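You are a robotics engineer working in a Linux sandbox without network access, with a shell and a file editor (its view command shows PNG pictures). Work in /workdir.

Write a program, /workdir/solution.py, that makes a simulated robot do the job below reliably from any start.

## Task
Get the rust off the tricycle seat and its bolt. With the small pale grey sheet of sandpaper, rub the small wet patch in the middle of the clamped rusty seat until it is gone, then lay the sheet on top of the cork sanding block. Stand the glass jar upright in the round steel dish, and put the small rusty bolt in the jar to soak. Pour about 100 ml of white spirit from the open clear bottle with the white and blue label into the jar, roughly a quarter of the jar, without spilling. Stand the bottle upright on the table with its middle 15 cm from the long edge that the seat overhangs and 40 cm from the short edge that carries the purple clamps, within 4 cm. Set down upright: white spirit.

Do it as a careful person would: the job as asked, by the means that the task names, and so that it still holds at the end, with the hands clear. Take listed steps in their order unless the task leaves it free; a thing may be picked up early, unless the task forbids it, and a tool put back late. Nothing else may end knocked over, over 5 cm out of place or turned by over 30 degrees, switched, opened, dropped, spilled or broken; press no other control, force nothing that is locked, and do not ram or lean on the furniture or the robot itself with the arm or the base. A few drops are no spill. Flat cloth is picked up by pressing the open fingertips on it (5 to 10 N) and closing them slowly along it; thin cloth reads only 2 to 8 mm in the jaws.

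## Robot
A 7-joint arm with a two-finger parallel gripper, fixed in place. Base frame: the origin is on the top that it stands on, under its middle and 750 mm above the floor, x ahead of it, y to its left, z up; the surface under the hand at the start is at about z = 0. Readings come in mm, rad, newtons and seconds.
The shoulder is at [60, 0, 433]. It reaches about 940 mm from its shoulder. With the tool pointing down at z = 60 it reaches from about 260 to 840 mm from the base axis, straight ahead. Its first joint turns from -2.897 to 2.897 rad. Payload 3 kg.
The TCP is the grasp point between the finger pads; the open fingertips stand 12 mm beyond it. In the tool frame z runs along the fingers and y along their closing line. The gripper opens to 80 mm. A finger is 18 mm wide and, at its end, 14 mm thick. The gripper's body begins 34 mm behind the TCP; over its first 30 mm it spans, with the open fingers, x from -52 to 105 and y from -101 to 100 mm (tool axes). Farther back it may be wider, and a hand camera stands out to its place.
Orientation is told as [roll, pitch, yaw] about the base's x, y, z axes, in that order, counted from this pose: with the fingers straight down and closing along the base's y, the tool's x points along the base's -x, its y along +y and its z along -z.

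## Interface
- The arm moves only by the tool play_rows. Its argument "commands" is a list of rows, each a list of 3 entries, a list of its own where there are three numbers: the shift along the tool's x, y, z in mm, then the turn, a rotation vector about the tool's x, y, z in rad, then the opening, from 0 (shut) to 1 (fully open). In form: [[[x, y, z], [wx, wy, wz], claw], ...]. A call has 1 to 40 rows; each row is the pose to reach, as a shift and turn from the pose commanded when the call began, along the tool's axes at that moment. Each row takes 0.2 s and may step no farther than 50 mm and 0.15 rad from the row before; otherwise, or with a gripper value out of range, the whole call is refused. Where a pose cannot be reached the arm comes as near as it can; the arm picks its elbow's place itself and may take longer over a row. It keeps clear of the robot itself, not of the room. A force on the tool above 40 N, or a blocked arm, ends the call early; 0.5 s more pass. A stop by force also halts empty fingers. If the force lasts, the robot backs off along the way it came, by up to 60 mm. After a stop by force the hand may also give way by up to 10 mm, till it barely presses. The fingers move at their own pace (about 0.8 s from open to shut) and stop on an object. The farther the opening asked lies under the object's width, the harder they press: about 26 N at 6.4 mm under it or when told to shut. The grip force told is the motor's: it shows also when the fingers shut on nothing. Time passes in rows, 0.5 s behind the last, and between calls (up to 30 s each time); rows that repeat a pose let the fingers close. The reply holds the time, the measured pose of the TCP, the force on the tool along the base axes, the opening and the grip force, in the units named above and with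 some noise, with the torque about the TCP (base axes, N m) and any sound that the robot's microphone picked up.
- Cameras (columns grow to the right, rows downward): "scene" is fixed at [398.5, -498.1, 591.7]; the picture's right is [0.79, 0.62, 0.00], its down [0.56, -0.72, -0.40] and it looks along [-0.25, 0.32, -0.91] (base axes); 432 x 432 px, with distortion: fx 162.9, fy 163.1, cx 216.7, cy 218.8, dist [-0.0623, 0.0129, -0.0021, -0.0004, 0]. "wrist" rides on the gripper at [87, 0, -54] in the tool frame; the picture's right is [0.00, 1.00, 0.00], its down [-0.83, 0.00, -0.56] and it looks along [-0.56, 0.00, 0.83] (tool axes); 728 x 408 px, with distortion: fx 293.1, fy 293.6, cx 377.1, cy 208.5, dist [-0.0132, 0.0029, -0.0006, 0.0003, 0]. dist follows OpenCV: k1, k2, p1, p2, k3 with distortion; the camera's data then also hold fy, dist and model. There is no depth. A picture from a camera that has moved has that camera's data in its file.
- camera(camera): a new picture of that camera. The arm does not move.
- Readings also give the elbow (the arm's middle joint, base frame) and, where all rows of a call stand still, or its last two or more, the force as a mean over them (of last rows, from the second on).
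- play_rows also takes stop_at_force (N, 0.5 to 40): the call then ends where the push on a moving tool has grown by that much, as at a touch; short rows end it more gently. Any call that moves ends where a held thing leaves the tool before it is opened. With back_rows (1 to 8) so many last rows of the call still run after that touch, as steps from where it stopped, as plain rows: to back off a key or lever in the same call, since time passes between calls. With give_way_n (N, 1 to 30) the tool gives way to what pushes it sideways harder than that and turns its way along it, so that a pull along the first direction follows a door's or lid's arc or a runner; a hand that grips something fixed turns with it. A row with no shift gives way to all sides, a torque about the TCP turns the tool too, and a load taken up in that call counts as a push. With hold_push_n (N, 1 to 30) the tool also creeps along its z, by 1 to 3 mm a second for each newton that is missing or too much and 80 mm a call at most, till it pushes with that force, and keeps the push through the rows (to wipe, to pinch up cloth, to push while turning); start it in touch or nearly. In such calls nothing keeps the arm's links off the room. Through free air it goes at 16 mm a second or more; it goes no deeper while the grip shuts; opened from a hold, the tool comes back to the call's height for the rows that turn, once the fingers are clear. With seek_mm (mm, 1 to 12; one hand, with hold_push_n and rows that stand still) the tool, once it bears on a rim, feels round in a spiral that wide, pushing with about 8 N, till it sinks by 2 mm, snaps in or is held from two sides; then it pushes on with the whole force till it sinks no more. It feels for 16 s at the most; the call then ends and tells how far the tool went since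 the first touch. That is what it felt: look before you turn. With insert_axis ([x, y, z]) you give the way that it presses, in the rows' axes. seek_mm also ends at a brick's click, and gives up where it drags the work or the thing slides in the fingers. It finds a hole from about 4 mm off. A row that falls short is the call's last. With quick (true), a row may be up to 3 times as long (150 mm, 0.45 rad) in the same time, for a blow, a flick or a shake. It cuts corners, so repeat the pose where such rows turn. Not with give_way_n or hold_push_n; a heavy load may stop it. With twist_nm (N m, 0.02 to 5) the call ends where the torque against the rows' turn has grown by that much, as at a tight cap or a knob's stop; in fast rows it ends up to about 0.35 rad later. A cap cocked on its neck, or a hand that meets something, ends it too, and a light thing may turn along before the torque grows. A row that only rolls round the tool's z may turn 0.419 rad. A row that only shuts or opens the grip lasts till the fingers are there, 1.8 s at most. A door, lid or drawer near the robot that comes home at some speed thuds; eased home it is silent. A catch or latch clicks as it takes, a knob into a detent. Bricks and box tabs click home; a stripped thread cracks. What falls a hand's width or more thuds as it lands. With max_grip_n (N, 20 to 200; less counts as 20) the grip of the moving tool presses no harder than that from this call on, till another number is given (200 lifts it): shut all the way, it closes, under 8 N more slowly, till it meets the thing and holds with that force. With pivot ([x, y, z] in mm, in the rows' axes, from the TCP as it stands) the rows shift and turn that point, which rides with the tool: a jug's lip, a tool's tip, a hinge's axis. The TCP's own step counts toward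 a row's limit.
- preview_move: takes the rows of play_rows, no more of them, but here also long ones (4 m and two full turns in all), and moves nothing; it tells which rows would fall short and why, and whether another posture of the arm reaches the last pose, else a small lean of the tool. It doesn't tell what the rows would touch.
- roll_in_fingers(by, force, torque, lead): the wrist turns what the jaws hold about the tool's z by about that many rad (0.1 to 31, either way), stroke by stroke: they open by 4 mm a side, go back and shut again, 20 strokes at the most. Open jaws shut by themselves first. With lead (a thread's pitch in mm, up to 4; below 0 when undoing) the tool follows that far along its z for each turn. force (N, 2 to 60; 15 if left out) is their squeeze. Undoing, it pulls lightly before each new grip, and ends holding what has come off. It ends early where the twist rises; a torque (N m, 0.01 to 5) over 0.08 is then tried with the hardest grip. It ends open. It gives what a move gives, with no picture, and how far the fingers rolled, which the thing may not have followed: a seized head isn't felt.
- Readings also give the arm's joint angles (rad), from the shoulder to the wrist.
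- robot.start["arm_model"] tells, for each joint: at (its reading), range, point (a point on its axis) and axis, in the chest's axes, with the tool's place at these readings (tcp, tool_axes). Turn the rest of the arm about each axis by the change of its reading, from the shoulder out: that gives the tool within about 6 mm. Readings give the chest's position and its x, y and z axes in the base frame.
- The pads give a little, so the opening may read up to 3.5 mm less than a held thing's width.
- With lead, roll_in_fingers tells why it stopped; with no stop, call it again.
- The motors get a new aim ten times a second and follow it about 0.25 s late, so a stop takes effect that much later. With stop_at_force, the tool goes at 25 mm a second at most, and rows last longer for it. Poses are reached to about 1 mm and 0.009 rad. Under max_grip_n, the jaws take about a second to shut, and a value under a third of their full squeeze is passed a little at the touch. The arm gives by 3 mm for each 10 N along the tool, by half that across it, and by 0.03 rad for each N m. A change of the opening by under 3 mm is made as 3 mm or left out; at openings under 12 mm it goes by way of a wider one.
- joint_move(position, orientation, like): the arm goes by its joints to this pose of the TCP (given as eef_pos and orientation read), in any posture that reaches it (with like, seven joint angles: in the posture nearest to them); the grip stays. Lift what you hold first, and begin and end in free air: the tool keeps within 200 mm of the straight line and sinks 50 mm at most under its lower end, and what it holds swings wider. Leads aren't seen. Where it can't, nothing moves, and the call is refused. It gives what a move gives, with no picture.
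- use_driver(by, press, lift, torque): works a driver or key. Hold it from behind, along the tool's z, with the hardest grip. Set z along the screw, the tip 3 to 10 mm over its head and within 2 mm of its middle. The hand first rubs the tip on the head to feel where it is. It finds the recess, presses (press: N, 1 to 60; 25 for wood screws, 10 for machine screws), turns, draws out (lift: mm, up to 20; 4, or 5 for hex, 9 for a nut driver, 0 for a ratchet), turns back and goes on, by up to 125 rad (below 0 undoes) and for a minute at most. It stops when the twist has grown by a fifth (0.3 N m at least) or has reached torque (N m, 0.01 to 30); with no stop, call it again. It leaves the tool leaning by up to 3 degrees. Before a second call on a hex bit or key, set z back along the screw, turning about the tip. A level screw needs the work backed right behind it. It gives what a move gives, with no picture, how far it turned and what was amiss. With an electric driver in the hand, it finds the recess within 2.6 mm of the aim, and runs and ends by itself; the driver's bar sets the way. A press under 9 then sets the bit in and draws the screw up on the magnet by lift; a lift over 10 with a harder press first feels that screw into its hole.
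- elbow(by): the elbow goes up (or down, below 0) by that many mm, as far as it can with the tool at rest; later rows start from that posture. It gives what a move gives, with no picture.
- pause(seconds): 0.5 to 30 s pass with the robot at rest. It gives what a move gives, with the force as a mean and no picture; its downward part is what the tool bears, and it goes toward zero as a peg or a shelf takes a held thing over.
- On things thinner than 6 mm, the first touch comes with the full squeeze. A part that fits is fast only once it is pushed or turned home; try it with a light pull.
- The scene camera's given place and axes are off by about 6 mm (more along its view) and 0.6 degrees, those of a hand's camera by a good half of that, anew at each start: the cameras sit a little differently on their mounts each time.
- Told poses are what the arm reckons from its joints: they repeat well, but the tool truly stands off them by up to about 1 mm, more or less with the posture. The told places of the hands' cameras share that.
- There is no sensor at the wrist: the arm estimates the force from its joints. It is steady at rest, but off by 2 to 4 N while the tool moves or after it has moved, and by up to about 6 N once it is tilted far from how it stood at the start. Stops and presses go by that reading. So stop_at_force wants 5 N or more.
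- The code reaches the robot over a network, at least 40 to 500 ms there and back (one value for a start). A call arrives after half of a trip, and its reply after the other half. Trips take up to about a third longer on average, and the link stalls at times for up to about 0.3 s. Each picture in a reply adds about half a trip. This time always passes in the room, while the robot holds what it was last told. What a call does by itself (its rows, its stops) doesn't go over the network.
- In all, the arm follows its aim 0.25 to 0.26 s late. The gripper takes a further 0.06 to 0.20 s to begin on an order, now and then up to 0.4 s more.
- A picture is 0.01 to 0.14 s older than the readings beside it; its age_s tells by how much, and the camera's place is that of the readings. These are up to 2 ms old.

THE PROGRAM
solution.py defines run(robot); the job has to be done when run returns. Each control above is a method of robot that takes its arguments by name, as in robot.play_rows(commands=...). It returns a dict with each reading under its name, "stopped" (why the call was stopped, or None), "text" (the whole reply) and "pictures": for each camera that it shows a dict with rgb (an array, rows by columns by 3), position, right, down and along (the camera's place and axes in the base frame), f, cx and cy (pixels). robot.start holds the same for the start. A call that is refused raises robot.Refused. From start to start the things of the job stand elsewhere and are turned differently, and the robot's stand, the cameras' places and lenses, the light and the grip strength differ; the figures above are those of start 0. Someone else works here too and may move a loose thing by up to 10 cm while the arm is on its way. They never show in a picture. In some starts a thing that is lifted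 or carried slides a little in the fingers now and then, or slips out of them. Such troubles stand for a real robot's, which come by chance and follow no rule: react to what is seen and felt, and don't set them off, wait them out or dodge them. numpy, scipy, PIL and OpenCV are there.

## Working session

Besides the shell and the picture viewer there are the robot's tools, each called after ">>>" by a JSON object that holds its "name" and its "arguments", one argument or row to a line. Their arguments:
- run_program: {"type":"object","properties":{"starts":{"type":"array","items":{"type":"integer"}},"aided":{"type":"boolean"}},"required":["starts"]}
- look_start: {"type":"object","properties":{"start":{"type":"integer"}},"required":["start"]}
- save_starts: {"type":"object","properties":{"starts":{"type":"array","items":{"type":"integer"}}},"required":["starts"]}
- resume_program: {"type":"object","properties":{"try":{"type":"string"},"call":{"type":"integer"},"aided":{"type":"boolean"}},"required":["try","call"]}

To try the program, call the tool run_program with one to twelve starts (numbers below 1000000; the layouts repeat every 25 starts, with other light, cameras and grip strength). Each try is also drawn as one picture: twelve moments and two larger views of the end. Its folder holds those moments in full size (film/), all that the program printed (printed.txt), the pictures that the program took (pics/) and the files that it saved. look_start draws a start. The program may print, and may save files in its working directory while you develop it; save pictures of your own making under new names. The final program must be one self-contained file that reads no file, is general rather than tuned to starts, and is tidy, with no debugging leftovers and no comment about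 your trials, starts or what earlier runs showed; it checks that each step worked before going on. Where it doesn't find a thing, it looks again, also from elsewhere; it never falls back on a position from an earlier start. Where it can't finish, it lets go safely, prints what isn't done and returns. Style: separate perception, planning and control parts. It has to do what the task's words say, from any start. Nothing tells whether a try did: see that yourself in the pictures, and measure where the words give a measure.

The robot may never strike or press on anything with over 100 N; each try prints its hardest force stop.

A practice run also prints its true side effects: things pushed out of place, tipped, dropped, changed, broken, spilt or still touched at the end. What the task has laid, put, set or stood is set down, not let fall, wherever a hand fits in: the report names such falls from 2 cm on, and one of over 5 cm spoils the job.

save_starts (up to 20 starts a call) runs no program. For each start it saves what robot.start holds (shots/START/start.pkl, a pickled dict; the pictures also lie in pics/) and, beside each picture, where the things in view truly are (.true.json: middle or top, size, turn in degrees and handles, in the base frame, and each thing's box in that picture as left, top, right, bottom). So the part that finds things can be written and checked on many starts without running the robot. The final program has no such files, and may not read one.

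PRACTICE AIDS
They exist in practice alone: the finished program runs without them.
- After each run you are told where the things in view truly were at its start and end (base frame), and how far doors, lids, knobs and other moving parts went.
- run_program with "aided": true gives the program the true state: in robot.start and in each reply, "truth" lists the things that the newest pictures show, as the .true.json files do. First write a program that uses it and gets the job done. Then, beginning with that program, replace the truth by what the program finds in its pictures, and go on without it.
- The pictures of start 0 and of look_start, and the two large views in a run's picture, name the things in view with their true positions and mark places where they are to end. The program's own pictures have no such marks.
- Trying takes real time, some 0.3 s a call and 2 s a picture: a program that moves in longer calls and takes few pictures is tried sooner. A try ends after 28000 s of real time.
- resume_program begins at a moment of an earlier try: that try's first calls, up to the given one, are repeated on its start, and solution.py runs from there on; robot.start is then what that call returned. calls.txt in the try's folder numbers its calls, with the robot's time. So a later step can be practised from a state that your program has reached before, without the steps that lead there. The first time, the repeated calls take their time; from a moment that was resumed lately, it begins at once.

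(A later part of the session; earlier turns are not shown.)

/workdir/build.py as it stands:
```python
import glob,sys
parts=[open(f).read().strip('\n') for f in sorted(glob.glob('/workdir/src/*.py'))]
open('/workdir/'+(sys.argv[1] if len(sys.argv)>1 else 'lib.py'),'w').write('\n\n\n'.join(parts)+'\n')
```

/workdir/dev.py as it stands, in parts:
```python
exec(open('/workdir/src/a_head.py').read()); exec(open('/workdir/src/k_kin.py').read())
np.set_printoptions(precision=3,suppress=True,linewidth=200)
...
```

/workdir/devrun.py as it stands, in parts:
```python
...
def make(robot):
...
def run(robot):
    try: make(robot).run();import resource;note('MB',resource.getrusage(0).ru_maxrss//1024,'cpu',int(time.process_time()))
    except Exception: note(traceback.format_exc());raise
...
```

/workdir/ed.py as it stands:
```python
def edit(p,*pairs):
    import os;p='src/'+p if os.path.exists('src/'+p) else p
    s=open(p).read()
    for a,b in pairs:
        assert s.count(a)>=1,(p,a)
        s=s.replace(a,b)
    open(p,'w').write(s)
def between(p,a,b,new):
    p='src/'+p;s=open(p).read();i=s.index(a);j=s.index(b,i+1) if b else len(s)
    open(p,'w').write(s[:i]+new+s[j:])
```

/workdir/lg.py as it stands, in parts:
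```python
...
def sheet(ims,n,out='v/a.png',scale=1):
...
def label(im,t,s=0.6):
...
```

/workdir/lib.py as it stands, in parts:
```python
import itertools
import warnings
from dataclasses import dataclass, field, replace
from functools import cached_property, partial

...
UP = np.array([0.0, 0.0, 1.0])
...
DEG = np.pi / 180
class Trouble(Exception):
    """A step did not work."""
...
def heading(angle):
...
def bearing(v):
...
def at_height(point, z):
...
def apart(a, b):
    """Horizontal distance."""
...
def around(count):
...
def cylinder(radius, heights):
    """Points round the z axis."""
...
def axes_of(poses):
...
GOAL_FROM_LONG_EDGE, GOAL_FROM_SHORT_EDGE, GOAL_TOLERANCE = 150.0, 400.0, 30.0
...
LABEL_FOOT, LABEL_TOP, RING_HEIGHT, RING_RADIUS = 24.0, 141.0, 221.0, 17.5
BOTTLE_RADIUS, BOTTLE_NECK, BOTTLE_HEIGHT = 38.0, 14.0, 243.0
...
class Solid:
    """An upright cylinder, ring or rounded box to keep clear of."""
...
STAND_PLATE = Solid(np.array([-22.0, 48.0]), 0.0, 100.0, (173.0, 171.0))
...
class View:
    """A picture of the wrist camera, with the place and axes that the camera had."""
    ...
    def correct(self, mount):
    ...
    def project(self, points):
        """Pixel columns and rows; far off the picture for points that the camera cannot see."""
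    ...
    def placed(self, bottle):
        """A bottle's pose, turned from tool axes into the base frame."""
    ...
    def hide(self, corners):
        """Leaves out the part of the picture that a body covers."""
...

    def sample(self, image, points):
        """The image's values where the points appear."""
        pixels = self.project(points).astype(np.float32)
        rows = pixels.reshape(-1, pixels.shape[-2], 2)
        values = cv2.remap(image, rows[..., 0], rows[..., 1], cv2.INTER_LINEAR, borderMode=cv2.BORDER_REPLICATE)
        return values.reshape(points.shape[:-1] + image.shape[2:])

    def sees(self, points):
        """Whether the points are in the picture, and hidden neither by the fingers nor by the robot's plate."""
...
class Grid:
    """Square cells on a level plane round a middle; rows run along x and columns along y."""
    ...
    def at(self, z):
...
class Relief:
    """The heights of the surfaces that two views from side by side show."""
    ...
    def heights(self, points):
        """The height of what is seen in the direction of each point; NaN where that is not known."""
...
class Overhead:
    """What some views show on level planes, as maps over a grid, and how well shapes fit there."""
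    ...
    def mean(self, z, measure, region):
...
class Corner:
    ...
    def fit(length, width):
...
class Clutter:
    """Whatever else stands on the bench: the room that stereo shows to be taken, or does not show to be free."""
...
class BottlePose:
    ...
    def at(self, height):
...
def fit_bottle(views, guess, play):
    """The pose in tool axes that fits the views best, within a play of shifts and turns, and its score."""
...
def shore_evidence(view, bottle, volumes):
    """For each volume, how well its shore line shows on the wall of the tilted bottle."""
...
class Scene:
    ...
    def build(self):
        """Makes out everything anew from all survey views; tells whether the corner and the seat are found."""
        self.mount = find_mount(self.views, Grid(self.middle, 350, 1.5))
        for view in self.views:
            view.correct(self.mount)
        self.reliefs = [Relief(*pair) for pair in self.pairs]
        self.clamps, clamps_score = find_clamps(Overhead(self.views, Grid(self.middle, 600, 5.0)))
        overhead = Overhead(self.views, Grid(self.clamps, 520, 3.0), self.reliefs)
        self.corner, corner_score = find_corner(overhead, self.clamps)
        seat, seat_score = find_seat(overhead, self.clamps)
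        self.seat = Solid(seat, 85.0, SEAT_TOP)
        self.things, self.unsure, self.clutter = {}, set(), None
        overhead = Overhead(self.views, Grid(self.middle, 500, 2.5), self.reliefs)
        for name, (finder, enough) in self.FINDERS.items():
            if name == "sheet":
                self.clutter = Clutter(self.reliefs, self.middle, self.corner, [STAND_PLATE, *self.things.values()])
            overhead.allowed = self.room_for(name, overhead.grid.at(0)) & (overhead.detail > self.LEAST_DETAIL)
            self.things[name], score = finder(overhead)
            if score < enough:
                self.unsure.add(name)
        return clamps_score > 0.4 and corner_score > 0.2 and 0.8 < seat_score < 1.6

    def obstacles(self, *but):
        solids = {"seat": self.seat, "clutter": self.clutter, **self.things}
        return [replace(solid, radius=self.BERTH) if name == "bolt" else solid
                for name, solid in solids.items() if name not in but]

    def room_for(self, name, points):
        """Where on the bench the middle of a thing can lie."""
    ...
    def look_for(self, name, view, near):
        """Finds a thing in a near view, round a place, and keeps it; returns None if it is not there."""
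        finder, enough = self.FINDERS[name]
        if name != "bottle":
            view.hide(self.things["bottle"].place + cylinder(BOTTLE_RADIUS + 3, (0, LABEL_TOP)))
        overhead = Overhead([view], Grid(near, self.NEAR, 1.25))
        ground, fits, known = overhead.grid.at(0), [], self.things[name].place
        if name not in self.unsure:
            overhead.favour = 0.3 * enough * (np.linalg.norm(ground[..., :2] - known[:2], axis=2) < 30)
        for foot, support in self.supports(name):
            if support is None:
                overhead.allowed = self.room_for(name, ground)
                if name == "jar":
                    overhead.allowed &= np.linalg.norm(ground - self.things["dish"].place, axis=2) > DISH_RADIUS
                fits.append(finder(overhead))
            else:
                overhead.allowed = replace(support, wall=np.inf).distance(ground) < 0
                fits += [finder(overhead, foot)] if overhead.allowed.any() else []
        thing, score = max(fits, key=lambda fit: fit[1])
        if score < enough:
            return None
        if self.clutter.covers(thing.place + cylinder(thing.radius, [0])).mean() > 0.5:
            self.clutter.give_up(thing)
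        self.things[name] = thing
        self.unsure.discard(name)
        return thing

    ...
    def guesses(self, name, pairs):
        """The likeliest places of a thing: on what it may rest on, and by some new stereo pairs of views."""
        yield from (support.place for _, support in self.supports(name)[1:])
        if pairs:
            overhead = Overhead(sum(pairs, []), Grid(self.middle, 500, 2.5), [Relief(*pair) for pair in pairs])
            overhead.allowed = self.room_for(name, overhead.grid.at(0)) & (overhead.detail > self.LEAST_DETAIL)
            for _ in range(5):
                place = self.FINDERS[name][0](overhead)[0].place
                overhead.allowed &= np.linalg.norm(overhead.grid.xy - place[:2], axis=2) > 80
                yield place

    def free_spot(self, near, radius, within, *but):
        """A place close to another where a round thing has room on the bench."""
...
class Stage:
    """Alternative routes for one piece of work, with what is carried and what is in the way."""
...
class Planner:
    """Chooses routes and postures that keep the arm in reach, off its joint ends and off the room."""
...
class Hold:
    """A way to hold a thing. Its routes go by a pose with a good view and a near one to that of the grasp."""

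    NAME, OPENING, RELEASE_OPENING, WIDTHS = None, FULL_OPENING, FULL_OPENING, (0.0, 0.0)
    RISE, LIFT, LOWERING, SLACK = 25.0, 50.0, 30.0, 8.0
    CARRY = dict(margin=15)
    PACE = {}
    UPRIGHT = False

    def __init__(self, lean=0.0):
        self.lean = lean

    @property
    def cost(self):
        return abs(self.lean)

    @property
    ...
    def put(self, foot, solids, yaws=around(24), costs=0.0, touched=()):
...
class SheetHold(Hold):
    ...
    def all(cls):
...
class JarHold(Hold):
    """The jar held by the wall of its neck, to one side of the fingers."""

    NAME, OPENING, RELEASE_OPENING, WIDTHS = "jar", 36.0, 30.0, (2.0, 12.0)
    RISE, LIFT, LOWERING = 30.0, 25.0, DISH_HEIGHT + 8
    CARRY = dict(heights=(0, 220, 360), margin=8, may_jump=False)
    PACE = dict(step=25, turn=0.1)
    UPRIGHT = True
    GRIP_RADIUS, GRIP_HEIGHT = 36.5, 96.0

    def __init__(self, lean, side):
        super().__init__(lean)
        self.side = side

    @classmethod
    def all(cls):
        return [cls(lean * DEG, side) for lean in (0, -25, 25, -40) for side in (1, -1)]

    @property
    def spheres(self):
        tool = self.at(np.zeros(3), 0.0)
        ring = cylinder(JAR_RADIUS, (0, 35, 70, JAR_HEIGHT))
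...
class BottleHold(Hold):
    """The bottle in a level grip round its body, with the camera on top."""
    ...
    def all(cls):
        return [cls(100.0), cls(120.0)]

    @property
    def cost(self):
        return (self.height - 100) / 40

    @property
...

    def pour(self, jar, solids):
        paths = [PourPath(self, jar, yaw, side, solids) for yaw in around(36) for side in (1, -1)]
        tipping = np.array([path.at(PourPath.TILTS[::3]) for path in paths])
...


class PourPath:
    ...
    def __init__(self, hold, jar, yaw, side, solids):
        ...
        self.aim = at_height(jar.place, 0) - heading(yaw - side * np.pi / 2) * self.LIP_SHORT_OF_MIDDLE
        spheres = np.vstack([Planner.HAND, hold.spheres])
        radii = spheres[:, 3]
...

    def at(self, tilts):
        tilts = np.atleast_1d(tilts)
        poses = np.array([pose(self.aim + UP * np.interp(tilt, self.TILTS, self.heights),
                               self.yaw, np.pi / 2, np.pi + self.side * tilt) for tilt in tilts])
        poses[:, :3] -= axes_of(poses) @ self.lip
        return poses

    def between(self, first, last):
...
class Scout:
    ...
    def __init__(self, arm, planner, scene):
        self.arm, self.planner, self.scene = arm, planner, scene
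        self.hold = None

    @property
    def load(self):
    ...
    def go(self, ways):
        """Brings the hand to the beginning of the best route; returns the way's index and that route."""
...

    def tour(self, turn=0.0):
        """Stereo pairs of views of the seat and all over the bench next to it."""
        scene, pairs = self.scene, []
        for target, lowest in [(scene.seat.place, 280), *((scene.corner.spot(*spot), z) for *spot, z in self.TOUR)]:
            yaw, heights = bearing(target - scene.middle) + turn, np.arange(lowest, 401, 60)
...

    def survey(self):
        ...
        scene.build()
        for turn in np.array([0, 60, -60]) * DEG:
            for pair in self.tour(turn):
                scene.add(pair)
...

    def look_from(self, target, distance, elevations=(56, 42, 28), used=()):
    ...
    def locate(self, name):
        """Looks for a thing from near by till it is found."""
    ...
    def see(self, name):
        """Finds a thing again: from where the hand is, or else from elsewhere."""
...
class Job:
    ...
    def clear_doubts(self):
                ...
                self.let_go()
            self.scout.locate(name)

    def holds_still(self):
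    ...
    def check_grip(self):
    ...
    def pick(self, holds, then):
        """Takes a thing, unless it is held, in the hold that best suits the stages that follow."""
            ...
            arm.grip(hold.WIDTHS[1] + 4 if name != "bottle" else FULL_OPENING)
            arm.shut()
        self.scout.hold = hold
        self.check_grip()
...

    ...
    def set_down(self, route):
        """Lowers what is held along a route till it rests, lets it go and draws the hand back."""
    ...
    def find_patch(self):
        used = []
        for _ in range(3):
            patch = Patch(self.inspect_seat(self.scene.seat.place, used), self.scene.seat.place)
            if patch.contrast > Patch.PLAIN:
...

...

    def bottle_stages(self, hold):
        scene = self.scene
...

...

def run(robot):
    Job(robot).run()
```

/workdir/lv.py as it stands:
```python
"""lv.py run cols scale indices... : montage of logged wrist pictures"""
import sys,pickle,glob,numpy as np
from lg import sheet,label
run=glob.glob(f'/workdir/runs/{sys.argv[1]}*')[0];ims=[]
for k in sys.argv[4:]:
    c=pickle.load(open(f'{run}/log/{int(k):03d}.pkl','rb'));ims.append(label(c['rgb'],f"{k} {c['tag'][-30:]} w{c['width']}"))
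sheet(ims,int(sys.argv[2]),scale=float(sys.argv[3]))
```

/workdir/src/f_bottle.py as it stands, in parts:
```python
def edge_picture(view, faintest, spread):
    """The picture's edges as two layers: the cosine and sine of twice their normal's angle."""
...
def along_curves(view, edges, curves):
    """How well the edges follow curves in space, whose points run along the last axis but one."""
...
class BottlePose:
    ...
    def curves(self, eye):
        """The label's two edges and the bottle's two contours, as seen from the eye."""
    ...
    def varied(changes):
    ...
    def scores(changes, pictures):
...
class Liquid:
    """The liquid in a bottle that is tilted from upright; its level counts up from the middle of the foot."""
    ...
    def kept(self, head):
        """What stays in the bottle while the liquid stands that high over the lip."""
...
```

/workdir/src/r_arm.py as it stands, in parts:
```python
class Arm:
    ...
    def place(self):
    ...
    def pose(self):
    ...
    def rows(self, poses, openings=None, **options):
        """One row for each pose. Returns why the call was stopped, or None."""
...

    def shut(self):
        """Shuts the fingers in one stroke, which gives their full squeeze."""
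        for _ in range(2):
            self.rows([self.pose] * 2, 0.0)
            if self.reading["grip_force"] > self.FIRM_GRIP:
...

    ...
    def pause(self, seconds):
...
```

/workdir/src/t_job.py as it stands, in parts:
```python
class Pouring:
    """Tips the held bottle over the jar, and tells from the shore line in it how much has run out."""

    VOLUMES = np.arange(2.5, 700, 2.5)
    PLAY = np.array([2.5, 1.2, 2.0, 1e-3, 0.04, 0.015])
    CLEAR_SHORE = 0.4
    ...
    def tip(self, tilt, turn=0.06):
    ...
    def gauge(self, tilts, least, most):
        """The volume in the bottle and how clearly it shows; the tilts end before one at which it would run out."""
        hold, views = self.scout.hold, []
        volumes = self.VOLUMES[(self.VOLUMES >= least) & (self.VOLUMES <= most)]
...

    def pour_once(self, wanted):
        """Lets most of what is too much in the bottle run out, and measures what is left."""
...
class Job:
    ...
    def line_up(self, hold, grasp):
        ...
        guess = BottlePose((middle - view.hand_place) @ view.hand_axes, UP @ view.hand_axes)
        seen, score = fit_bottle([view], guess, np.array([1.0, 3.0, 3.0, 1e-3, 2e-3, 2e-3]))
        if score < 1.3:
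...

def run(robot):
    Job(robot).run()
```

```bash
cd /workdir; export OMP_NUM_THREADS=1 OPENBLAS_NUM_THREADS=1; cat src/f_bottle.py; python lv.py 042_start112 3 0.62 41 42 43 44 45 46 48 57 60
```

```text
def edge_picture(view, faintest, spread):
    """The picture's edges as two layers: the cosine and sine of twice their normal's angle."""
    down, right = np.gradient(blur(view.shade, 1.0))
    slopes = right + 1j * down
    edges = slopes ** 2 / (np.abs(slopes) ** 2 + faintest ** 2) * view.free
    return blur(np.dstack([edges.real, edges.imag]), spread)


def along_curves(view, edges, curves):
    """How well the edges follow curves in space, whose points run along the last axis but one."""
    pixels = view.project(curves)
    steps = np.gradient(pixels @ [1, 1j], axis=-1)
    normals = -steps ** 2 / (np.abs(steps) ** 2 + 1e-9)
    values = view.sample(edges, curves) @ [1, 1j]
    inside = ((pixels > 0) & (pixels < np.array(edges.shape[1::-1]) - 1)).all(-1)
    return (values * normals.conj()).real * inside


def bottle_radius(heights):
    return np.interp(heights, *BOTTLE_PROFILE.T)


@dataclass
class BottlePose:
    """The middle of the label's upper edge, and the direction from foot to mouth; or many of them."""
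    middle: np.ndarray
    axis: np.ndarray

    def at(self, height):
        return self.middle + self.axis * (height - LABEL_TOP)

    def wall(self, heights, radii, angles, toward):
        """Points round the axis; the angles count from the side that faces in a direction."""
        axis = self.axis[..., None, :]
        first = unit(toward - axis * (toward * axis).sum(-1, keepdims=True))
        rays = first * np.cos(angles)[..., None] + np.cross(axis, first) * np.sin(angles)[..., None]
        return self.middle[..., None, :] + axis * (heights - LABEL_TOP)[..., None] + rays * radii[..., None]

    def curves(self, eye):
        """The label's two edges and the bottle's two contours, as seen from the eye."""
        toward = (eye - self.middle)[..., None, :]
        eye_height = (toward * self.axis[..., None, :]).sum(-1)
        eye_radius = np.sqrt((toward ** 2).sum(-1) - eye_height ** 2)
        heights, circle = np.linspace(LABEL_FOOT, 200, 90), around(90)
        radii = bottle_radius(heights)
        grazing = (radii - np.gradient(radii, heights) * (heights - LABEL_TOP - eye_height)) / eye_radius
        angles = np.arccos(grazing.clip(-1, 1))
        label = np.full(90, BOTTLE_RADIUS)
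        return np.stack([self.wall(np.full(90, LABEL_TOP), label, circle, toward),
                         self.wall(np.full(90, LABEL_FOOT), label, circle, toward),
                         self.wall(heights, radii, angles, toward), self.wall(heights, radii, -angles, toward)], -3)


def fit_bottle(views, guess, play):
    """The pose in tool axes that fits the views best, within a play of shifts and turns, and its score."""
    random = np.random.default_rng(0)

    def varied(changes):
        return BottlePose(guess.middle + changes[..., :3], unit(guess.axis + np.cross(changes[..., 3:], guess.axis)))

    def scores(changes, pictures):
        fits = [along_curves(view, edges, view.placed(varied(changes)).curves(view.place)).mean(-1) @ [2, 0.5, 1, 1]
                for view, edges in zip(views, pictures)]
        return np.mean(fits, 0) - 0.02 * ((changes / play) ** 2).sum(-1)

    best = random.normal(size=(1500, 6)) * play
    for spread, share in ((5.0, 0.0), (5.0, 0.3), (3.0, 0.2), (3.0, 0.12), (1.5, 0.08), (1.5, 0.05), (1.0, 0.03)):
        parents = best[random.integers(len(best), size=(3, 500))]
        children = parents[0] + 0.5 * (parents[1] - parents[2]) * (share > 0) + random.normal(size=(500, 6)) * play * share
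        tried = np.vstack([best, children])
        marks = scores(tried, [edge_picture(view, 0.02, spread) for view in views])
        best = tried[np.argsort(-marks)[:25]]
    return varied(best[0]), marks.max()


class Liquid:
    """The liquid in a bottle that is tilted from upright; its level counts up from the middle of the foot."""

    HEIGHTS = np.arange(BOTTLE_FLOOR + 0.5, BOTTLE_HEIGHT)

    def __init__(self, tilt):
        self.cos, self.sin = np.cos(tilt), max(np.sin(tilt), 1e-3)
        self.radii = bottle_radius(self.HEIGHTS) - BOTTLE_WALL

    def shore_angles(self, level):
        return np.arccos(((self.HEIGHTS * self.cos - level) / self.sin / self.radii).clip(-1, 1))

    def volume(self, level):
        angles = self.shore_angles(level)
        return (self.radii ** 2 * (angles - np.sin(2 * angles) / 2)).sum() / 1000

    def level(self, volume):
        return brentq(lambda level: self.volume(level) - volume, -300, 300)

    def kept(self, head):
        """What stays in the bottle while the liquid stands that high over the lip."""
        return self.volume(BOTTLE_HEIGHT * self.cos - self.radii[-1] * self.sin + head)


def tilt_keeping(volume, head):
    """The tilt at which the bottle keeps that volume."""
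    return brentq(lambda tilt: Liquid(tilt).kept(head) - max(volume, 3.0), 20 * DEG, 120 * DEG)


def shore_evidence(view, bottle, volumes):
    """For each volume, how well its shore line shows on the wall of the tilted bottle."""
    bottle = view.placed(bottle)
    liquid = Liquid(np.arccos(bottle.axis[2]))
    angles = np.array([liquid.shore_angles(liquid.level(volume)) for volume in volumes])
    edges = edge_picture(view, 0.01, 1.2)
    evidence = 0.0
    for side in (1, -1):
        shores = bottle.wall(liquid.HEIGHTS, liquid.radii, side * angles, -UP)
        lengths = np.linalg.norm(np.gradient(view.project(shores), axis=1), axis=2).clip(0, 8)
        evidence += (along_curves(view, edges, shores) * lengths * (angles > 0) * (angles < np.pi)).sum(1)
    return evidence / view.focal[0]
```

View /workdir/v/a.png

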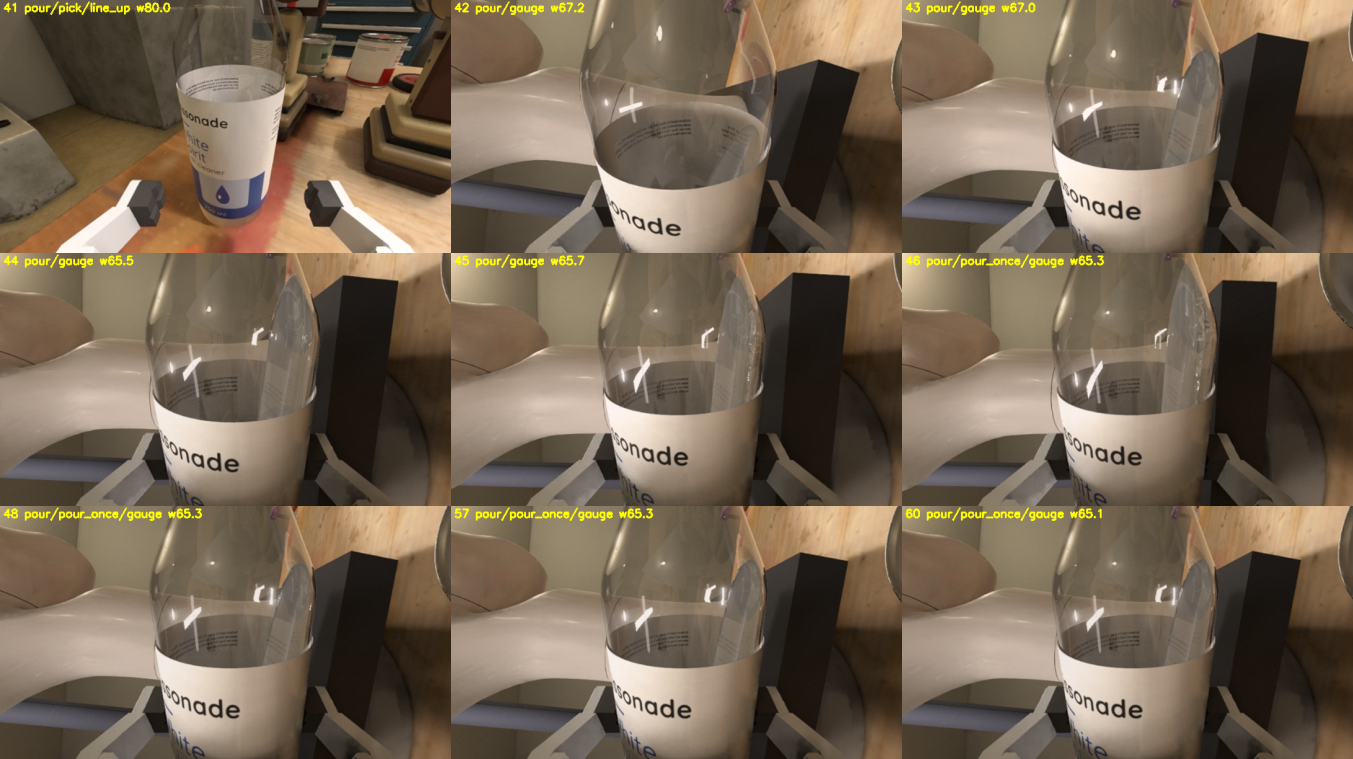

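```bash
cd /workdir; export OMP_NUM_THREADS=1 OPENBLAS_NUM_THREADS=1
cat > tg.py <<'E'
"""tg.py runglobs : per-picture bottle fits and volumes"""
import sys,pickle,glob,time
from lib import *
np.set_printoptions(precision=1,suppress=True,linewidth=200)
def pics(run):
    for f in sorted(glob.glob(run+'/log/*.pkl')):
        c=pickle.load(open(f,'rb'))
        if 'gauge' in c['tag']:
            v=View(c,c['tcp'],c['axes'],c['width']);v.correct(c['mount']);t=[t for t in c['truth'] or [] if t['name']=='white spirit bottle']
            v.k=int(f[-7:-4]);v.tag=c['tag'];v.w=c['width'];v.true=((np.array(t[0]['centre'])-c['tcp'])@c['axes'],t[0]['tilt']) if t else None;yield v
if __name__=='__main__':
  V=np.arange(2.5,450,2.5)
  for g in sys.argv[1:]:
    for run in sorted(glob.glob('runs/'+g)):
        print(run);b=BottleHold().bottle
        for v in pics(run):
            b,s=fit_bottle([v],b,np.array([3,2,4,1e-3,0.04,0.02]));e=shore_evidence(v,b,V);k=e.argmax();rest=e[np.abs(V-V[k])>25].max()
            print(v.k,v.w,f"s{s:.2f}",b.at(121.5),b.axis[1:]/DEG,f"tilt {np.arccos(v.placed(b).axis[2])/DEG:.1f} true",*(v.true or []),f"V {V[k]} {e[k]:.2f} next {rest:.2f}")
E
python tg.py '042_start11[25]' 042_start100 034_start18
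```

```text
runs/042_start112
42 67.2 s0.97 [18.9 -2.1 17.5] [-0.9  1.8] tilt 74.2 true [23.1 -0.2  8.8] 73 V 222.5 0.35 next 0.34
43 67.0 s1.02 [18.4 -2.2 24.3] [1.  2.1] tilt 82.8 true [21.8  0.4 11.9] 81 V 305.0 0.81 next 0.57
44 65.5 s1.23 [17.  -1.4 26.4] [0.8 1.7] tilt 86.5 true [21.3 -0.2 11.7] 84 V 130.0 0.79 next 0.67
45 65.7 s1.16 [16.6 -1.7 27.6] [-0.5  4.3] tilt 87.4 true [20.5  0.2 13.2] 86 V 117.5 0.95 next 0.64
46 65.3 s1.17 [15.9 -0.1 26.6] [-1.1  5.5] tilt 87.8 true [19.8  0.2 13.5] 88 V 140.0 1.09 next 0.67
47 65.3 s1.19 [16.2  0.  27.1] [-1.1  5.1] tilt 83.5 true [19.7  0.7 14. ] 84 V 145.0 0.68 next 0.66
48 65.3 s1.05 [15.9 -0.  26.8] [-1.3  5.9] tilt 79.5 true [19.6 -0.3 13.9] 80 V 352.5 0.73 next 0.72
49 65.3 s1.23 [16.  -0.1 26.7] [-1.2  5.5] tilt 87.9 true [19.5  0.1 14.3] 88 V 142.5 1.00 next 0.58
50 65.3 s1.25 [15.9  0.1 26.6] [-1.1  5.7] tilt 84.3 true [20.3 -0.  13.9] 85 V 145.0 0.68 next 0.67
51 65.3 s1.05 [15.  -0.8 28.3] [-1.1  5.4] tilt 80.1 true [19.7 -0.4 13.9] 81 V 337.5 0.69 next 0.59
52 65.3 s1.22 [15.8 -0.1 26.7] [-1.1  6. ] tilt 88.1 true [20.5  0.6 14. ] 88 V 142.5 1.08 next 0.63
53 65.3 s1.21 [15.9 -0.2 27.2] [-0.7  5.7] tilt 84.6 true [20.2  0.4 14.5] 85 V 142.5 0.72 next 0.69
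54 65.3 s1.09 [14.6 -0.3 27.4] [-1.2  5.9] tilt 79.9 true [20.   0.2 14.2] 81 V 340.0 0.71 next 0.61
55 65.3 s1.20 [16.  -0.3 26.4] [-1.3  5.9] tilt 88.1 true [20.2 -0.2 13.5] 88 V 140.0 1.09 next 0.61
56 65.3 s1.24 [16.   0.2 26.7] [-1.3  5.8] tilt 83.8 true [20.  -0.  14.3] 84 V 147.5 0.70 next 0.63
57 65.3 s1.06 [15.6  0.3 26.3] [-1.4  6.7] tilt 80.0 true [19.8 -0.1 14. ] 81 V 135.0 0.72 next 0.68
58 65.1 s1.24 [15. -0. 27.] [-1.5  6.1] tilt 87.8 true [20.1  0.7 14. ] 88 V 142.5 0.89 next 0.57
59 65.1 s1.19 [15.9  0.2 27.1] [-1.   5.2] tilt 84.0 true [19.5  0.7 13.9] 84 V 207.5 0.70 next 0.69
60 65.1 s1.07 [14.9 -0.7 27.8] [-0.9  5.5] tilt 80.4 true [19.5  0.2 13.9] 81 V 335.0 0.64 next 0.61
runs/042_start115
43 69.5 s0.81 [18.7 -0.4 11.4] [-0.3 -0.1] tilt 75.6 true [19.1 -1.8  9.7] 76 V 142.5 0.73 next 0.44
44 69.5 s0.80 [18.5 -0.5 11.7] [-0.3 -0.4] tilt 81.5 true [19.9 -1.6  9.6] 82 V 142.5 0.81 next 0.47
45 69.5 s0.69 [19.1 -0.3 10.9] [-0.6  0.4] tilt 85.3 true [19.5 -1.1  9.8] 86 V 140.0 1.09 next 0.50
46 69.5 s0.68 [19.2 -0.3 10.5] [-0.9  0.4] tilt 86.9 true [19.7 -2.1  9.6] 88 V 145.0 1.15 next 0.59
47 69.2 s0.68 [18.9 -0.5 11.4] [-1.3  0.1] tilt 92.3 true [19.3 -1.1 10.3] 94 V 82.5 1.15 next 0.83
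48 69.2 s0.74 [19.3 -0.7 11.1] [-0.8  0.4] tilt 88.8 true [19.3 -1.8  9.3] 90 V 77.5 0.94 next 0.70
49 69.2 s0.79 [19.  -0.7 11.2] [-0.7  0.4] tilt 84.8 true [19.6 -2.1  9.2] 85 V 85.0 0.73 next 0.62
50 69.2 s0.73 [19.1 -0.8 10.8] [-0.6  0.6] tilt 93.5 true [18.8 -1.4  9.9] 94 V 45.0 1.10 next 0.59
51 69.2 s0.86 [19.2 -0.7 11. ] [-0.5  0.8] tilt 89.5 true [19.9 -1.2  9.8] 90 V 45.0 0.91 next 0.80
52 69.2 s0.86 [19.2 -0.7 10.7] [-0.3  0.6] tilt 85.6 true [19.3 -1.1  9.9] 86 V 55.0 0.70 next 0.58
runs/042_start100
41 69.8 s1.24 [19.6  0.2  9.2] [-0.7 -1.3] tilt 75.0 true [20.7 -0.1  6.4] 76 V 145.0 0.44 next 0.31
42 69.8 s1.06 [19.6 -0.1  9.1] [-0.4 -1.4] tilt 81.6 true [21.6 -0.   6.6] 82 V 145.0 0.78 next 0.52
43 69.8 s1.06 [19.8  0.1  8.8] [-0.4 -1.3] tilt 85.6 true [21.1 -0.1  6.2] 86 V 135.0 0.69 next 0.56
44 69.8 s1.09 [19.8  0.2  9.2] [-0.6 -0.4] tilt 87.7 true [21.7 -0.2  6.7] 88 V 140.0 0.89 next 0.58
45 69.8 s1.19 [23.2  0.1  9.8] [-0.6 -0. ] tilt 93.3 true [24.9  0.4  6.7] 94 V 90.0 1.06 next 0.61
46 69.8 s1.18 [22.9  0.3 10. ] [-0.4 -0.1] tilt 89.0 true [24.  -0.5  6.7] 89 V 407.5 0.87 next 0.76
47 69.8 s1.15 [22.3  0.1  9.9] [ 0.5 -1.4] tilt 86.1 true [24.2 -0.4  6.9] 86 V 85.0 0.96 next 0.53
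48 69.8 s1.21 [22.8  0.   9.7] [ 0.  -0.3] tilt 94.0 true [24.4 -0.1  6.8] 94 V 42.5 0.99 next 0.57
49 69.8 s1.19 [23.1  0.1  9.7] [-0.3 -0.2] tilt 89.7 true [24.5  0.2  7. ] 90 V 45.0 0.90 next 0.76
50 69.8 s1.22 [22.5  0.1  9.8] [ 0.  -1.4] tilt 85.8 true [24.1  0.1  7.3] 86 V 52.5 0.71 next 0.55
runs/034_start18
10 69.5 s1.17 [19.7 -0.4 11.7] [-0.8 -0.7] tilt 69.2 true [22.  -0.4 10. ] 70 V 290.0 0.36 next 0.33
11 69.5 s1.04 [18.6 -0.4 13.7] [-0.2 -2.1] tilt 76.7 true [22.4 -0.8 10.3] 77 V 142.5 0.73 next 0.34
12 69.5 s0.99 [18.5  0.1 12.9] [ 0.7 -1.7] tilt 82.6 true [22.  -0.2 10.1] 82 V 137.5 0.88 next 0.56
13 69.5 s1.01 [18.5 -0.3 13. ] [ 0.3 -1.6] tilt 86.3 true [22.6 -0.6 10.5] 86 V 142.5 1.17 next 0.57
14 69.5 s1.17 [17.8 -0.6 13.8] [ 0.5 -2.1] tilt 94.0 true [21.8  0.3 10.5] 93 V 82.5 1.19 next 0.55
15 69.5 s1.07 [18.3  0.  13.7] [ 0.3 -1.9] tilt 89.7 true [22.5 -0.7 10. ] 89 V 92.5 0.87 next 0.67
16 69.5 s1.07 [18.4 -0.3 13.3] [ 0.2 -1.9] tilt 85.3 true [22.6 -0.2  9.8] 85 V 95.0 0.88 next 0.50
17 69.5 s1.23 [18.6  0.  13.1] [ 0.1 -1.9] tilt 94.1 true [22.8 -0.5 10.3] 94 V 55.0 1.16 next 0.51
18 69.5 s1.18 [18.5  0.  13.5] [-0.  -1.8] tilt 89.4 true [21.9 -0.2 10.7] 89 V 52.5 1.09 next 0.55
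19 69.5 s1.18 [18.4 -0.5 13.4] [ 0.2 -1.7] tilt 85.8 true [21.9 -0.5 10.7] 85 V 60.0 0.89 next 0.44
```

```bash
cd /workdir; export OMP_NUM_THREADS=1 OPENBLAS_NUM_THREADS=1; for s in 104 112; do python nw.py runs/042_start$s/noway.pkl 0 | cut -c1-190; done; python cl.py '042_start104' '042_start112' 042_start121
```

```text
here [359.9  372.8  114.9    0.     1.57   3.14] [ 1.04  0.86  0.25  2.29 -1.94  1.74 -0.07] rate [1.]
way 0 lean 90 feasible routes [] best -inf
     24 -1.99 leg5 1/2 miss 0 ease 1.42 clear -17 base [-1.02, 0.49, 0.06, 2.61, 0.08, 1.61, 1.21]
     24 -1.99 leg5 1/2 miss 0 ease 1.42 clear -17 base [-1.61, 0.58, 0.53, 2.61, -0.11, 1.62, 1.46]
here [ 500.1  -159.2   115.1     4.19    1.57    3.14] [ 0.02  1.01  0.05  1.78 -1.05  1.79 -0.28] rate [1.]
way 0 lean 90 feasible routes [12, 14] best 1.41
     transit 12 360 0 -0.56 leg6 7/7 miss 0 ease 2.16 clear -3 Clutter [-0.81, 0.66, -0.73, 2.39, 0.67, 2.01, -0.19]
     transit 12 0 1 -3.74 leg3 2/5 miss 0 ease 0.24 clear -34 Clutter [0.2, 0.85, -0.46, 2.97, -2.66, 1.98, 0.58]
     transit 14 360 0 -3.89 leg6 7/7 miss 0 ease 2.37 clear -36 Clutter [-0.78, 0.67, -0.69, 2.33, 0.57, 2.01, -0.2]
```

View /workdir/v/a.png

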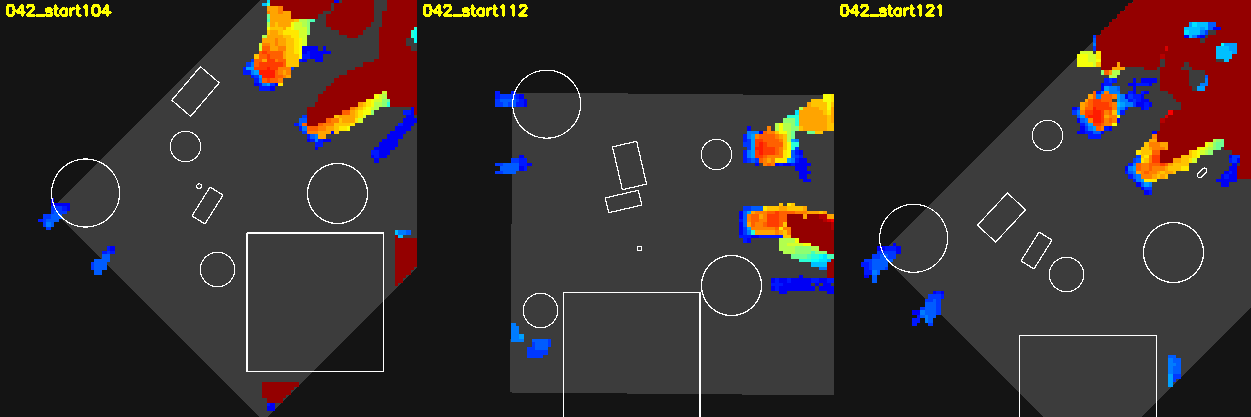

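```bash
cd /workdir; export OMP_NUM_THREADS=1 OPENBLAS_NUM_THREADS=1; cat > crops.py <<'E'
"""crops.py run x y z [half] : crops round a base point in all logged pictures"""
import sys,pickle,glob
from lib import *
from lg import sheet,label
run=glob.glob(f'runs/{sys.argv[1]}*')[0];p=np.array([[float(a) for a in sys.argv[2:5]]]);h=int(sys.argv[5]) if len(sys.argv)>5 else 40;ims=[]
for f in sorted(glob.glob(run+'/log/*.pkl')):
    c=pickle.load(open(f,'rb'));v=View(c,c['tcp'],c['axes'],c['width']);v.correct(c['mount'])
    if v.sees(p).any():
        x,y=v.project(p)[0];im=cv2.resize(cv2.getRectSubPix(np.asarray(c['rgb'],np.uint8),(2*h,2*h),(x,y)),(160,160),interpolation=cv2.INTER_CUBIC)
        ims.append(label(im,f"{f[-7:-4]} {np.linalg.norm(v.place-p):.0f}",0.45))
sheet(ims[:24],8,scale=1)
E
python crops.py 042_start121 247 52 14 30
```

```text
(no output)
```

View /workdir/v/a.png

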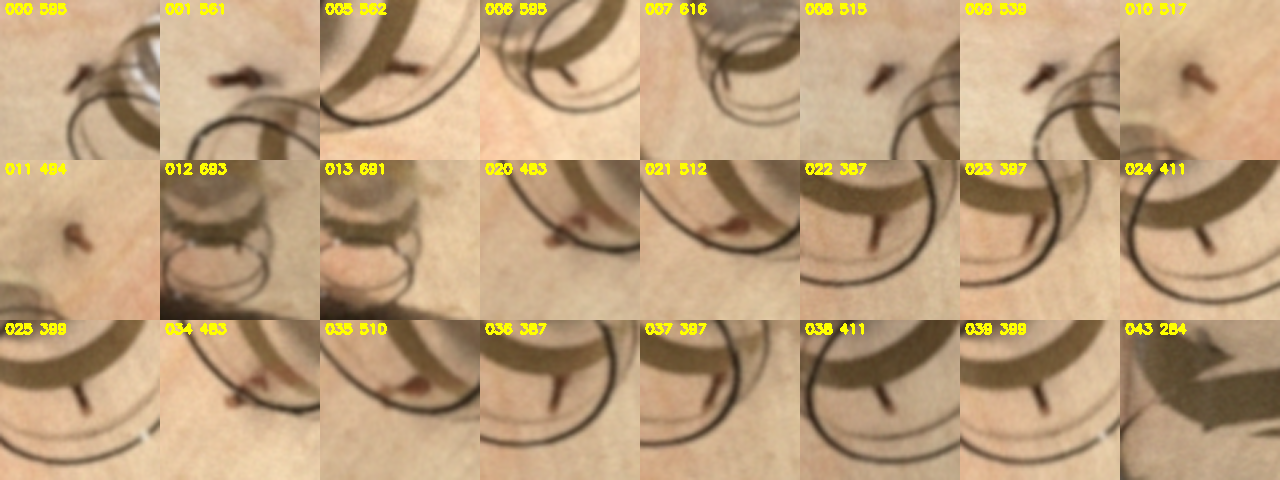

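```bash
cd /workdir; export OMP_NUM_THREADS=1 OPENBLAS_NUM_THREADS=1; python - <<'E'
from ed import *
edit('a_head.py',("import itertools\n","import copy\nimport itertools\n"),("import warnings\n","import warnings\nfrom contextlib import suppress\n"))
edit('c_view.py',('''    def sample(self, image, points):''','''    def past(self, solids):
        """The same view without the parts that some round things cover."""
        view = copy.copy(self)
        view.free = self.free.copy()
        for solid in solids:
            view.hide(at_height(solid.place, 0) + cylinder(solid.radius + 3, (solid.place[2], min(solid.top, LABEL_TOP))))
        return view

    def sample(self, image, points):'''))
between('g_scene.py','        overhead = Overhead(self.views, Grid(self.middle, 500, 2.5), self.reliefs)','            if score < enough:\n                self.unsure.add','''        for name, (finder, enough) in self.FINDERS.items():
            if name == "sheet":
                self.clutter = Clutter(self.reliefs, self.middle, self.corner, [STAND_PLATE, *self.things.values()])
            self.things[name], score = finder(self.overhead_for(name, self.views, self.reliefs))
''')
edit('g_scene.py',('''    def obstacles(self, *but):''','''    def overhead_for(self, name, views, reliefs):
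        """The bench, set up to look for a thing where it has room and the views show enough."""
        if name in self.FLAT:
            views = [view.past(self.things[other] for other in {"bottle", "jar"} - self.unsure) for view in views]
        overhead = Overhead(views, Grid(self.middle, 500, 2.5), reliefs)
        overhead.allowed = self.room_for(name, overhead.grid.at(0)) & (overhead.detail > self.LEAST_DETAIL)
        return overhead

    def obstacles(self, *but):'''),
('''            overhead = Overhead(sum(pairs, []), Grid(self.middle, 500, 2.5), [Relief(*pair) for pair in pairs])
            overhead.allowed = self.room_for(name, overhead.grid.at(0)) & (overhead.detail > self.LEAST_DETAIL)
''','''            overhead = self.overhead_for(name, sum(pairs, []), [Relief(*pair) for pair in pairs])
'''),
('''            view.hide(self.things["bottle"].place + cylinder(BOTTLE_RADIUS + 3, (0, LABEL_TOP)))
''','''            view = view.past([self.things["bottle"]])
'''))
edit('s_scout.py',("        self.hold = None\n","        self.hold = None\n        self.turns = itertools.cycle(np.array([0, 60, -60, 120, -120, 180]) * DEG)\n"),
('''    def tour(self, turn=0.0):
        """Stereo pairs of views of the seat and all over the bench next to it."""
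        scene, pairs = self.scene, []
''','''    def tour(self):
        """Stereo pairs of views of the seat and all over the bench next to it, from other sides each time."""
        scene, turn, pairs = self.scene, next(self.turns), []
'''),('''        for turn in np.array([0, 60, -60]) * DEG:
            for pair in self.tour(turn):''','''        for _ in range(3):
            for pair in self.tour():'''))
edit('t_job.py',("            self.scout.locate(name)\n","            with suppress(Lost):\n                self.scout.locate(name)\n"),
("            arm.shut()\n","            arm.shut(hold.SQUEEZE)\n"))
edit('r_arm.py',('''    def shut(self):
        """Shuts the fingers in one stroke, which gives their full squeeze."""''','''    def shut(self, squeeze):
        """Shuts the fingers in one stroke, which gives their full squeeze, up to a limit."""'''),
("self.rows([self.pose] * 2, 0.0)","self.rows([self.pose] * 2, 0.0, max_grip_n=squeeze)"))
edit('q_routes.py',("    UPRIGHT = False\n","    UPRIGHT, SQUEEZE = False, 200.0\n"),
('''    UPRIGHT = True
    APPROACH, OVER_MOUTH = 70.0, BOTTLE_HEIGHT + 42

    def __init__(self, height=100.0):
        super().__init__()
        self.height = height
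''','''    UPRIGHT, SQUEEZE = True, 24.0
    APPROACH, OVER_MOUTH = 70.0, BOTTLE_HEIGHT + 42
    SLANTS = np.array([90, 60, 35]) * DEG

    def __init__(self, height=100.0, slant=SLANTS[0]):
        super().__init__()
        self.height, self.slant = height, slant
'''),("        return [cls(100.0), cls(120.0)]\n","        return sorted((cls(height, slant) for height in (100.0, 120.0) for slant in cls.SLANTS), key=lambda hold: hold.cost)\n"),
("        return (self.height - 100) / 40\n","        return (self.height - 100) / 40 + (self.SLANTS[0] - self.slant)\n"))
between('q_routes.py','    def pour(self, jar, solids):','        spheres = np.vstack([Planner.HAND, hold.spheres])','''    def pour(self, jar, solids, slant):
        paths = [PourPath(self, jar, yaw, side * slant, solids) for yaw in around(36) for side in (1, -1)]
        tipping = np.array([path.at(PourPath.TILTS[::3]) for path in paths])
        costs = [(path.heights[-3] - jar.top - 20) / 50 + self.SLANTS[0] - slant for path in paths]
        routes = np.concatenate([tipping, tipping[:, -2::-1]], 1)
        return Stage(routes, solids + [jar], costs, self.spheres, (0, 230, 360), 10, False)


class PourPath:
    """Poses that tip the bottle with its lip over the jar, as low as there is room for.

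    The bottle tips toward a side that lies by the slant to the right of where the level fingers point."""

    TILTS = np.arange(0, 106, 5) * DEG
    LIP_SHORT_OF_MIDDLE = 7.0
    GAP = 13.0

    def __init__(self, hold, jar, yaw, slant, solids):
        self.yaw, self.slant = yaw, slant
        self.lip = hold.bottle.at(BOTTLE_HEIGHT) + np.array([0, np.sin(slant), np.cos(slant)]) * BOTTLE_NECK
        self.aim = at_height(jar.place, 0) - heading(yaw - slant) * self.LIP_SHORT_OF_MIDDLE
''')
edit('q_routes.py',('''        poses = np.array([pose(self.aim + UP * np.interp(tilt, self.TILTS, self.heights),
                               self.yaw, np.pi / 2, np.pi + self.side * tilt) for tilt in tilts])
''','''        sin, cos = np.sin(self.slant), np.cos(self.slant)
        poses = np.c_[self.aim + UP * np.interp(tilts, self.TILTS, self.heights)[:, None],
                      self.yaw - self.slant + np.arctan2(sin, cos * np.cos(tilts)), np.arccos(cos * np.sin(tilts)),
                      np.pi + np.arctan2(sin * np.sin(tilts), np.cos(tilts))]
'''))
between('t_job.py','    def bottle_stages','def run(robot)','''    def bottle_stages(self, hold, slant=None):
        """Pouring at a slant, if one is given, and standing the bottle at its place."""
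        scene = self.scene
        spot = scene.free_spot(scene.bottle_goal, BOTTLE_RADIUS, 18, "bottle")
        pour = [hold.pour(scene.things["jar"], scene.obstacles("bottle", "jar"), slant)] if slant else []
        return [*pour, hold.put(spot, scene.obstacles("bottle"))]

    def pour(self):
        hold = self.pick(BottleHold.all(), lambda hold: self.bottle_stages(hold, hold.slant))
        way, route = self.scout.go([self.bottle_stages(hold, slant) for slant in hold.SLANTS])
        self.check_grip()
        yaw, slant = route[0, 3], np.copysign(hold.SLANTS[way], route[1, 5] - route[0, 5])
        self.pouring.run(partial(PourPath, hold, self.scene.things["jar"], yaw, slant, self.scout.obstacles("jar")))

    def stand_bottle(self):
        hold = self.pick(BottleHold.all(), self.bottle_stages)
        self.set_down(self.scout.go([self.bottle_stages(hold)])[1])
        if apart(self.scout.see("bottle").place, self.scene.bottle_goal) > GOAL_TOLERANCE:
            raise Trouble("the bottle does not stand at its place")


''')
E
python build.py; python - <<'E'
from lib import *
np.set_printoptions(precision=2,suppress=True)
h=BottleHold();jar=Solid(np.array([400.,0,14]),43,114)
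for sl in (90,-60,35):
    p=PourPath(h,jar,0.3,sl*DEG,[]);P=p.at(np.array([0,45,90,105])*DEG);A=axes_of(P)
    print(sl,[(round(np.arccos(a[2,0])/DEG),round(bearing(a[:,0])/DEG)) for a in A],(P[:,:3]+A@p.lip).round().tolist(),(P[2,:3]+A[2]@h.bottle.at(243)).round())
E
python mock.py 042_start104 042_start112
```

```text
90 [(0, 155), (45, -73), (90, -73), (105, -73)] [[398.0, 7.0, 378.0], [398.0, 7.0, 273.0], [398.0, 7.0, 154.0], [398.0, 7.0, 124.0]] [398.   7. 168.]
-60 [(0, 155), (45, 77), (90, 77), (105, 77)] [[398.0, -7.0, 378.0], [398.0, -7.0, 210.0], [398.0, -7.0, 136.0], [398.0, -7.0, 124.0]] [398.  -7. 150.]
35 [(0, 163), (45, -18), (90, -18), (105, -18)] [[393.0, 2.0, 378.0], [393.0, 2.0, 210.0], [393.0, 2.0, 137.0], [393.0, 2.0, 124.0]] [393.   2. 151.]
042_start104 84s sim243 ease0.11 rub_p:.j..j. lay_s:j! stand:.2j.! soak_:1.3! pour:2j.1!lip131 stand:!
042_start112 64s sim234 ease0.36 rub_p:.... lay_s:j. stand:3.2j.. soak_:3.3j! pour:j..lip140 stand:.
```

```bash
cd /workdir; export OMP_NUM_THREADS=1 OPENBLAS_NUM_THREADS=1; python - <<'E'
from ed import *
between('t_job.py','        hold, views = self.scout.hold, []','    def pour_once','''        hold, evidences = self.scout.hold, []
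        volumes = self.VOLUMES[(self.VOLUMES >= least) & (self.VOLUMES <= most)]
        volume, clearness = 0.0, 0.0
        for tilt in tilts:
            if len(evidences) > 1 and clearness > self.CLEAR_SHORE and volume > Liquid(tilt).kept(1.0):
                break
            self.tip(tilt)
            self.arm.pause(1.0)
            view = self.scout.view()
            hold.bottle, _ = fit_bottle(view, hold.bottle, self.PLAY)
            evidences.append(shore_evidence(view, hold.bottle, volumes))
            evidence = np.mean(evidences, 0)
            volume, clearness = volumes[evidence.argmax()], evidence.max()
        return volume, clearness

''')
edit('t_job.py',("fit_bottle([view], guess","fit_bottle(view, guess"),("PLAY = np.array([2.5, 1.2, 2.0, 1e-3, 0.04, 0.015])","PLAY = np.array([2.5, 1.2, 2.5, 1e-3, 0.03, 0.015])"))
edit('f_bottle.py',("def fit_bottle(views, guess, play):","def fit_bottle(view, guess, play):"),("that fits the views best","that fits the view best"),
('''    def scores(changes, pictures):
        fits = [along_curves(view, edges, view.placed(varied(changes)).curves(view.place)).mean(-1) @ [2, 0.5, 1, 1]
                for view, edges in zip(views, pictures)]
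        return np.mean(fits, 0) - 0.02 * ((changes / play) ** 2).sum(-1)
''','''    def scores(changes, edges):
        fits = along_curves(view, edges, view.placed(varied(changes)).curves(view.place)).mean(-1)
        return fits @ [2, 0.5, 1, 1] - 0.02 * ((changes / play) ** 2).sum(-1)
'''),("scores(tried, [edge_picture(view, 0.02, spread) for view in views])","scores(tried, edge_picture(view, 0.02, spread))"))
edit('tg.py',("fit_bottle([v],b,np.array([3,2,4,1e-3,0.04,0.02]))","fit_bottle(v,b,Pouring.PLAY)"))
edit('devrun.py',('''    try: make(robot).run();import''','''    try: job=make(robot);job.run();epilogue(job);import'''),
("def run(robot):",'''def epilogue(job):
    if EPILOGUE and job.pouring.full and job.scout.hold is None:
        for el in (56,42,28):
            try: job.scout.look_from(job.scene.things['jar'].place+UP*40,190,[el]);job.scout.view()
            except Trouble: pass
EPILOGUE=True
def run(robot):'''))
E
python build.py; cat > dv.sh <<'E'
#!/bin/bash
# dv.sh RUN : short digest of dev logs
for d in /workdir/runs/$1*; do echo "=== ${d##*/}"; uniq $d/dev.txt | awk '/^middle/{next} /^build/{b=$0;next} /^== survey/{sub(/goal.*mount \[[^]]*\]/,"",b);print b} /^== .* True/{next} /^MB/{next} /^  left/{next} /^  touch/{if($2>-3&&$2<4.5)next} /^  plan/{for(i=1;i<=NF;i++)if($i=="mark"&&$(i+1)>0.0)next} /^held/{if($2==h)next;h=$2} / look .* err /{if($NF<3.6&&$2=="look"&&$4!="None")next} {print}' | sed 's/true (array/true/;s/  */ /g' | cut -c1-${2:-150}; done
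E
chmod +x dv.sh; ./dv.sh 042_start115
```

```text
=== 042_start115
build True 53s [0.55, 0.82, 0.53, 1.05, 0.82, 0.93] ['0.9', '2.4', '2.7', '3.8', '1.6', '1.4'] 
#26 patch [-614.7 238.7] 1036 0.55
held sheet w 2.1 grip 28.0 t 208.7
#28 rest 0.30 [-614.9 240.3]
#30 look sheet [-443.6 109.2 30. ] [0.4, 0.96, 0.3] err 8.2
held jar w 5.3 grip 27.7 t 309.6
 STOP stopped in row 3: the held thing left the tool; the commanded pose is now the measured one stand_jar/approach/go/enter/move/follow [-380.7 -245.
 pick raised Trouble('the jar is not in the fingers') in stand_jar
held bolt w 5.1 grip 27.9 t 425.2
held bottle w 69.9 grip 27.8 t 480.1
#46 gauge [140.0, 0.9] [19.2 -0.6 10.7] [-0.4 0.6] w 69.5 tilt 88.0 true([19.7, -2.1, 9.6]), 88)
#49 gauge [77.5, 0.94] [19.3 -0.8 10.9] [-0.5 0.6] w 69.2 tilt 85.6 true([19.6, -2.1, 9.2]), 85)
#52 gauge [45.0, 0.8] [19.2 -0.7 10.9] [-0.5 0.8] w 69.2 tilt 86.0 true([19.3, -1.1, 9.9]), 86)
```

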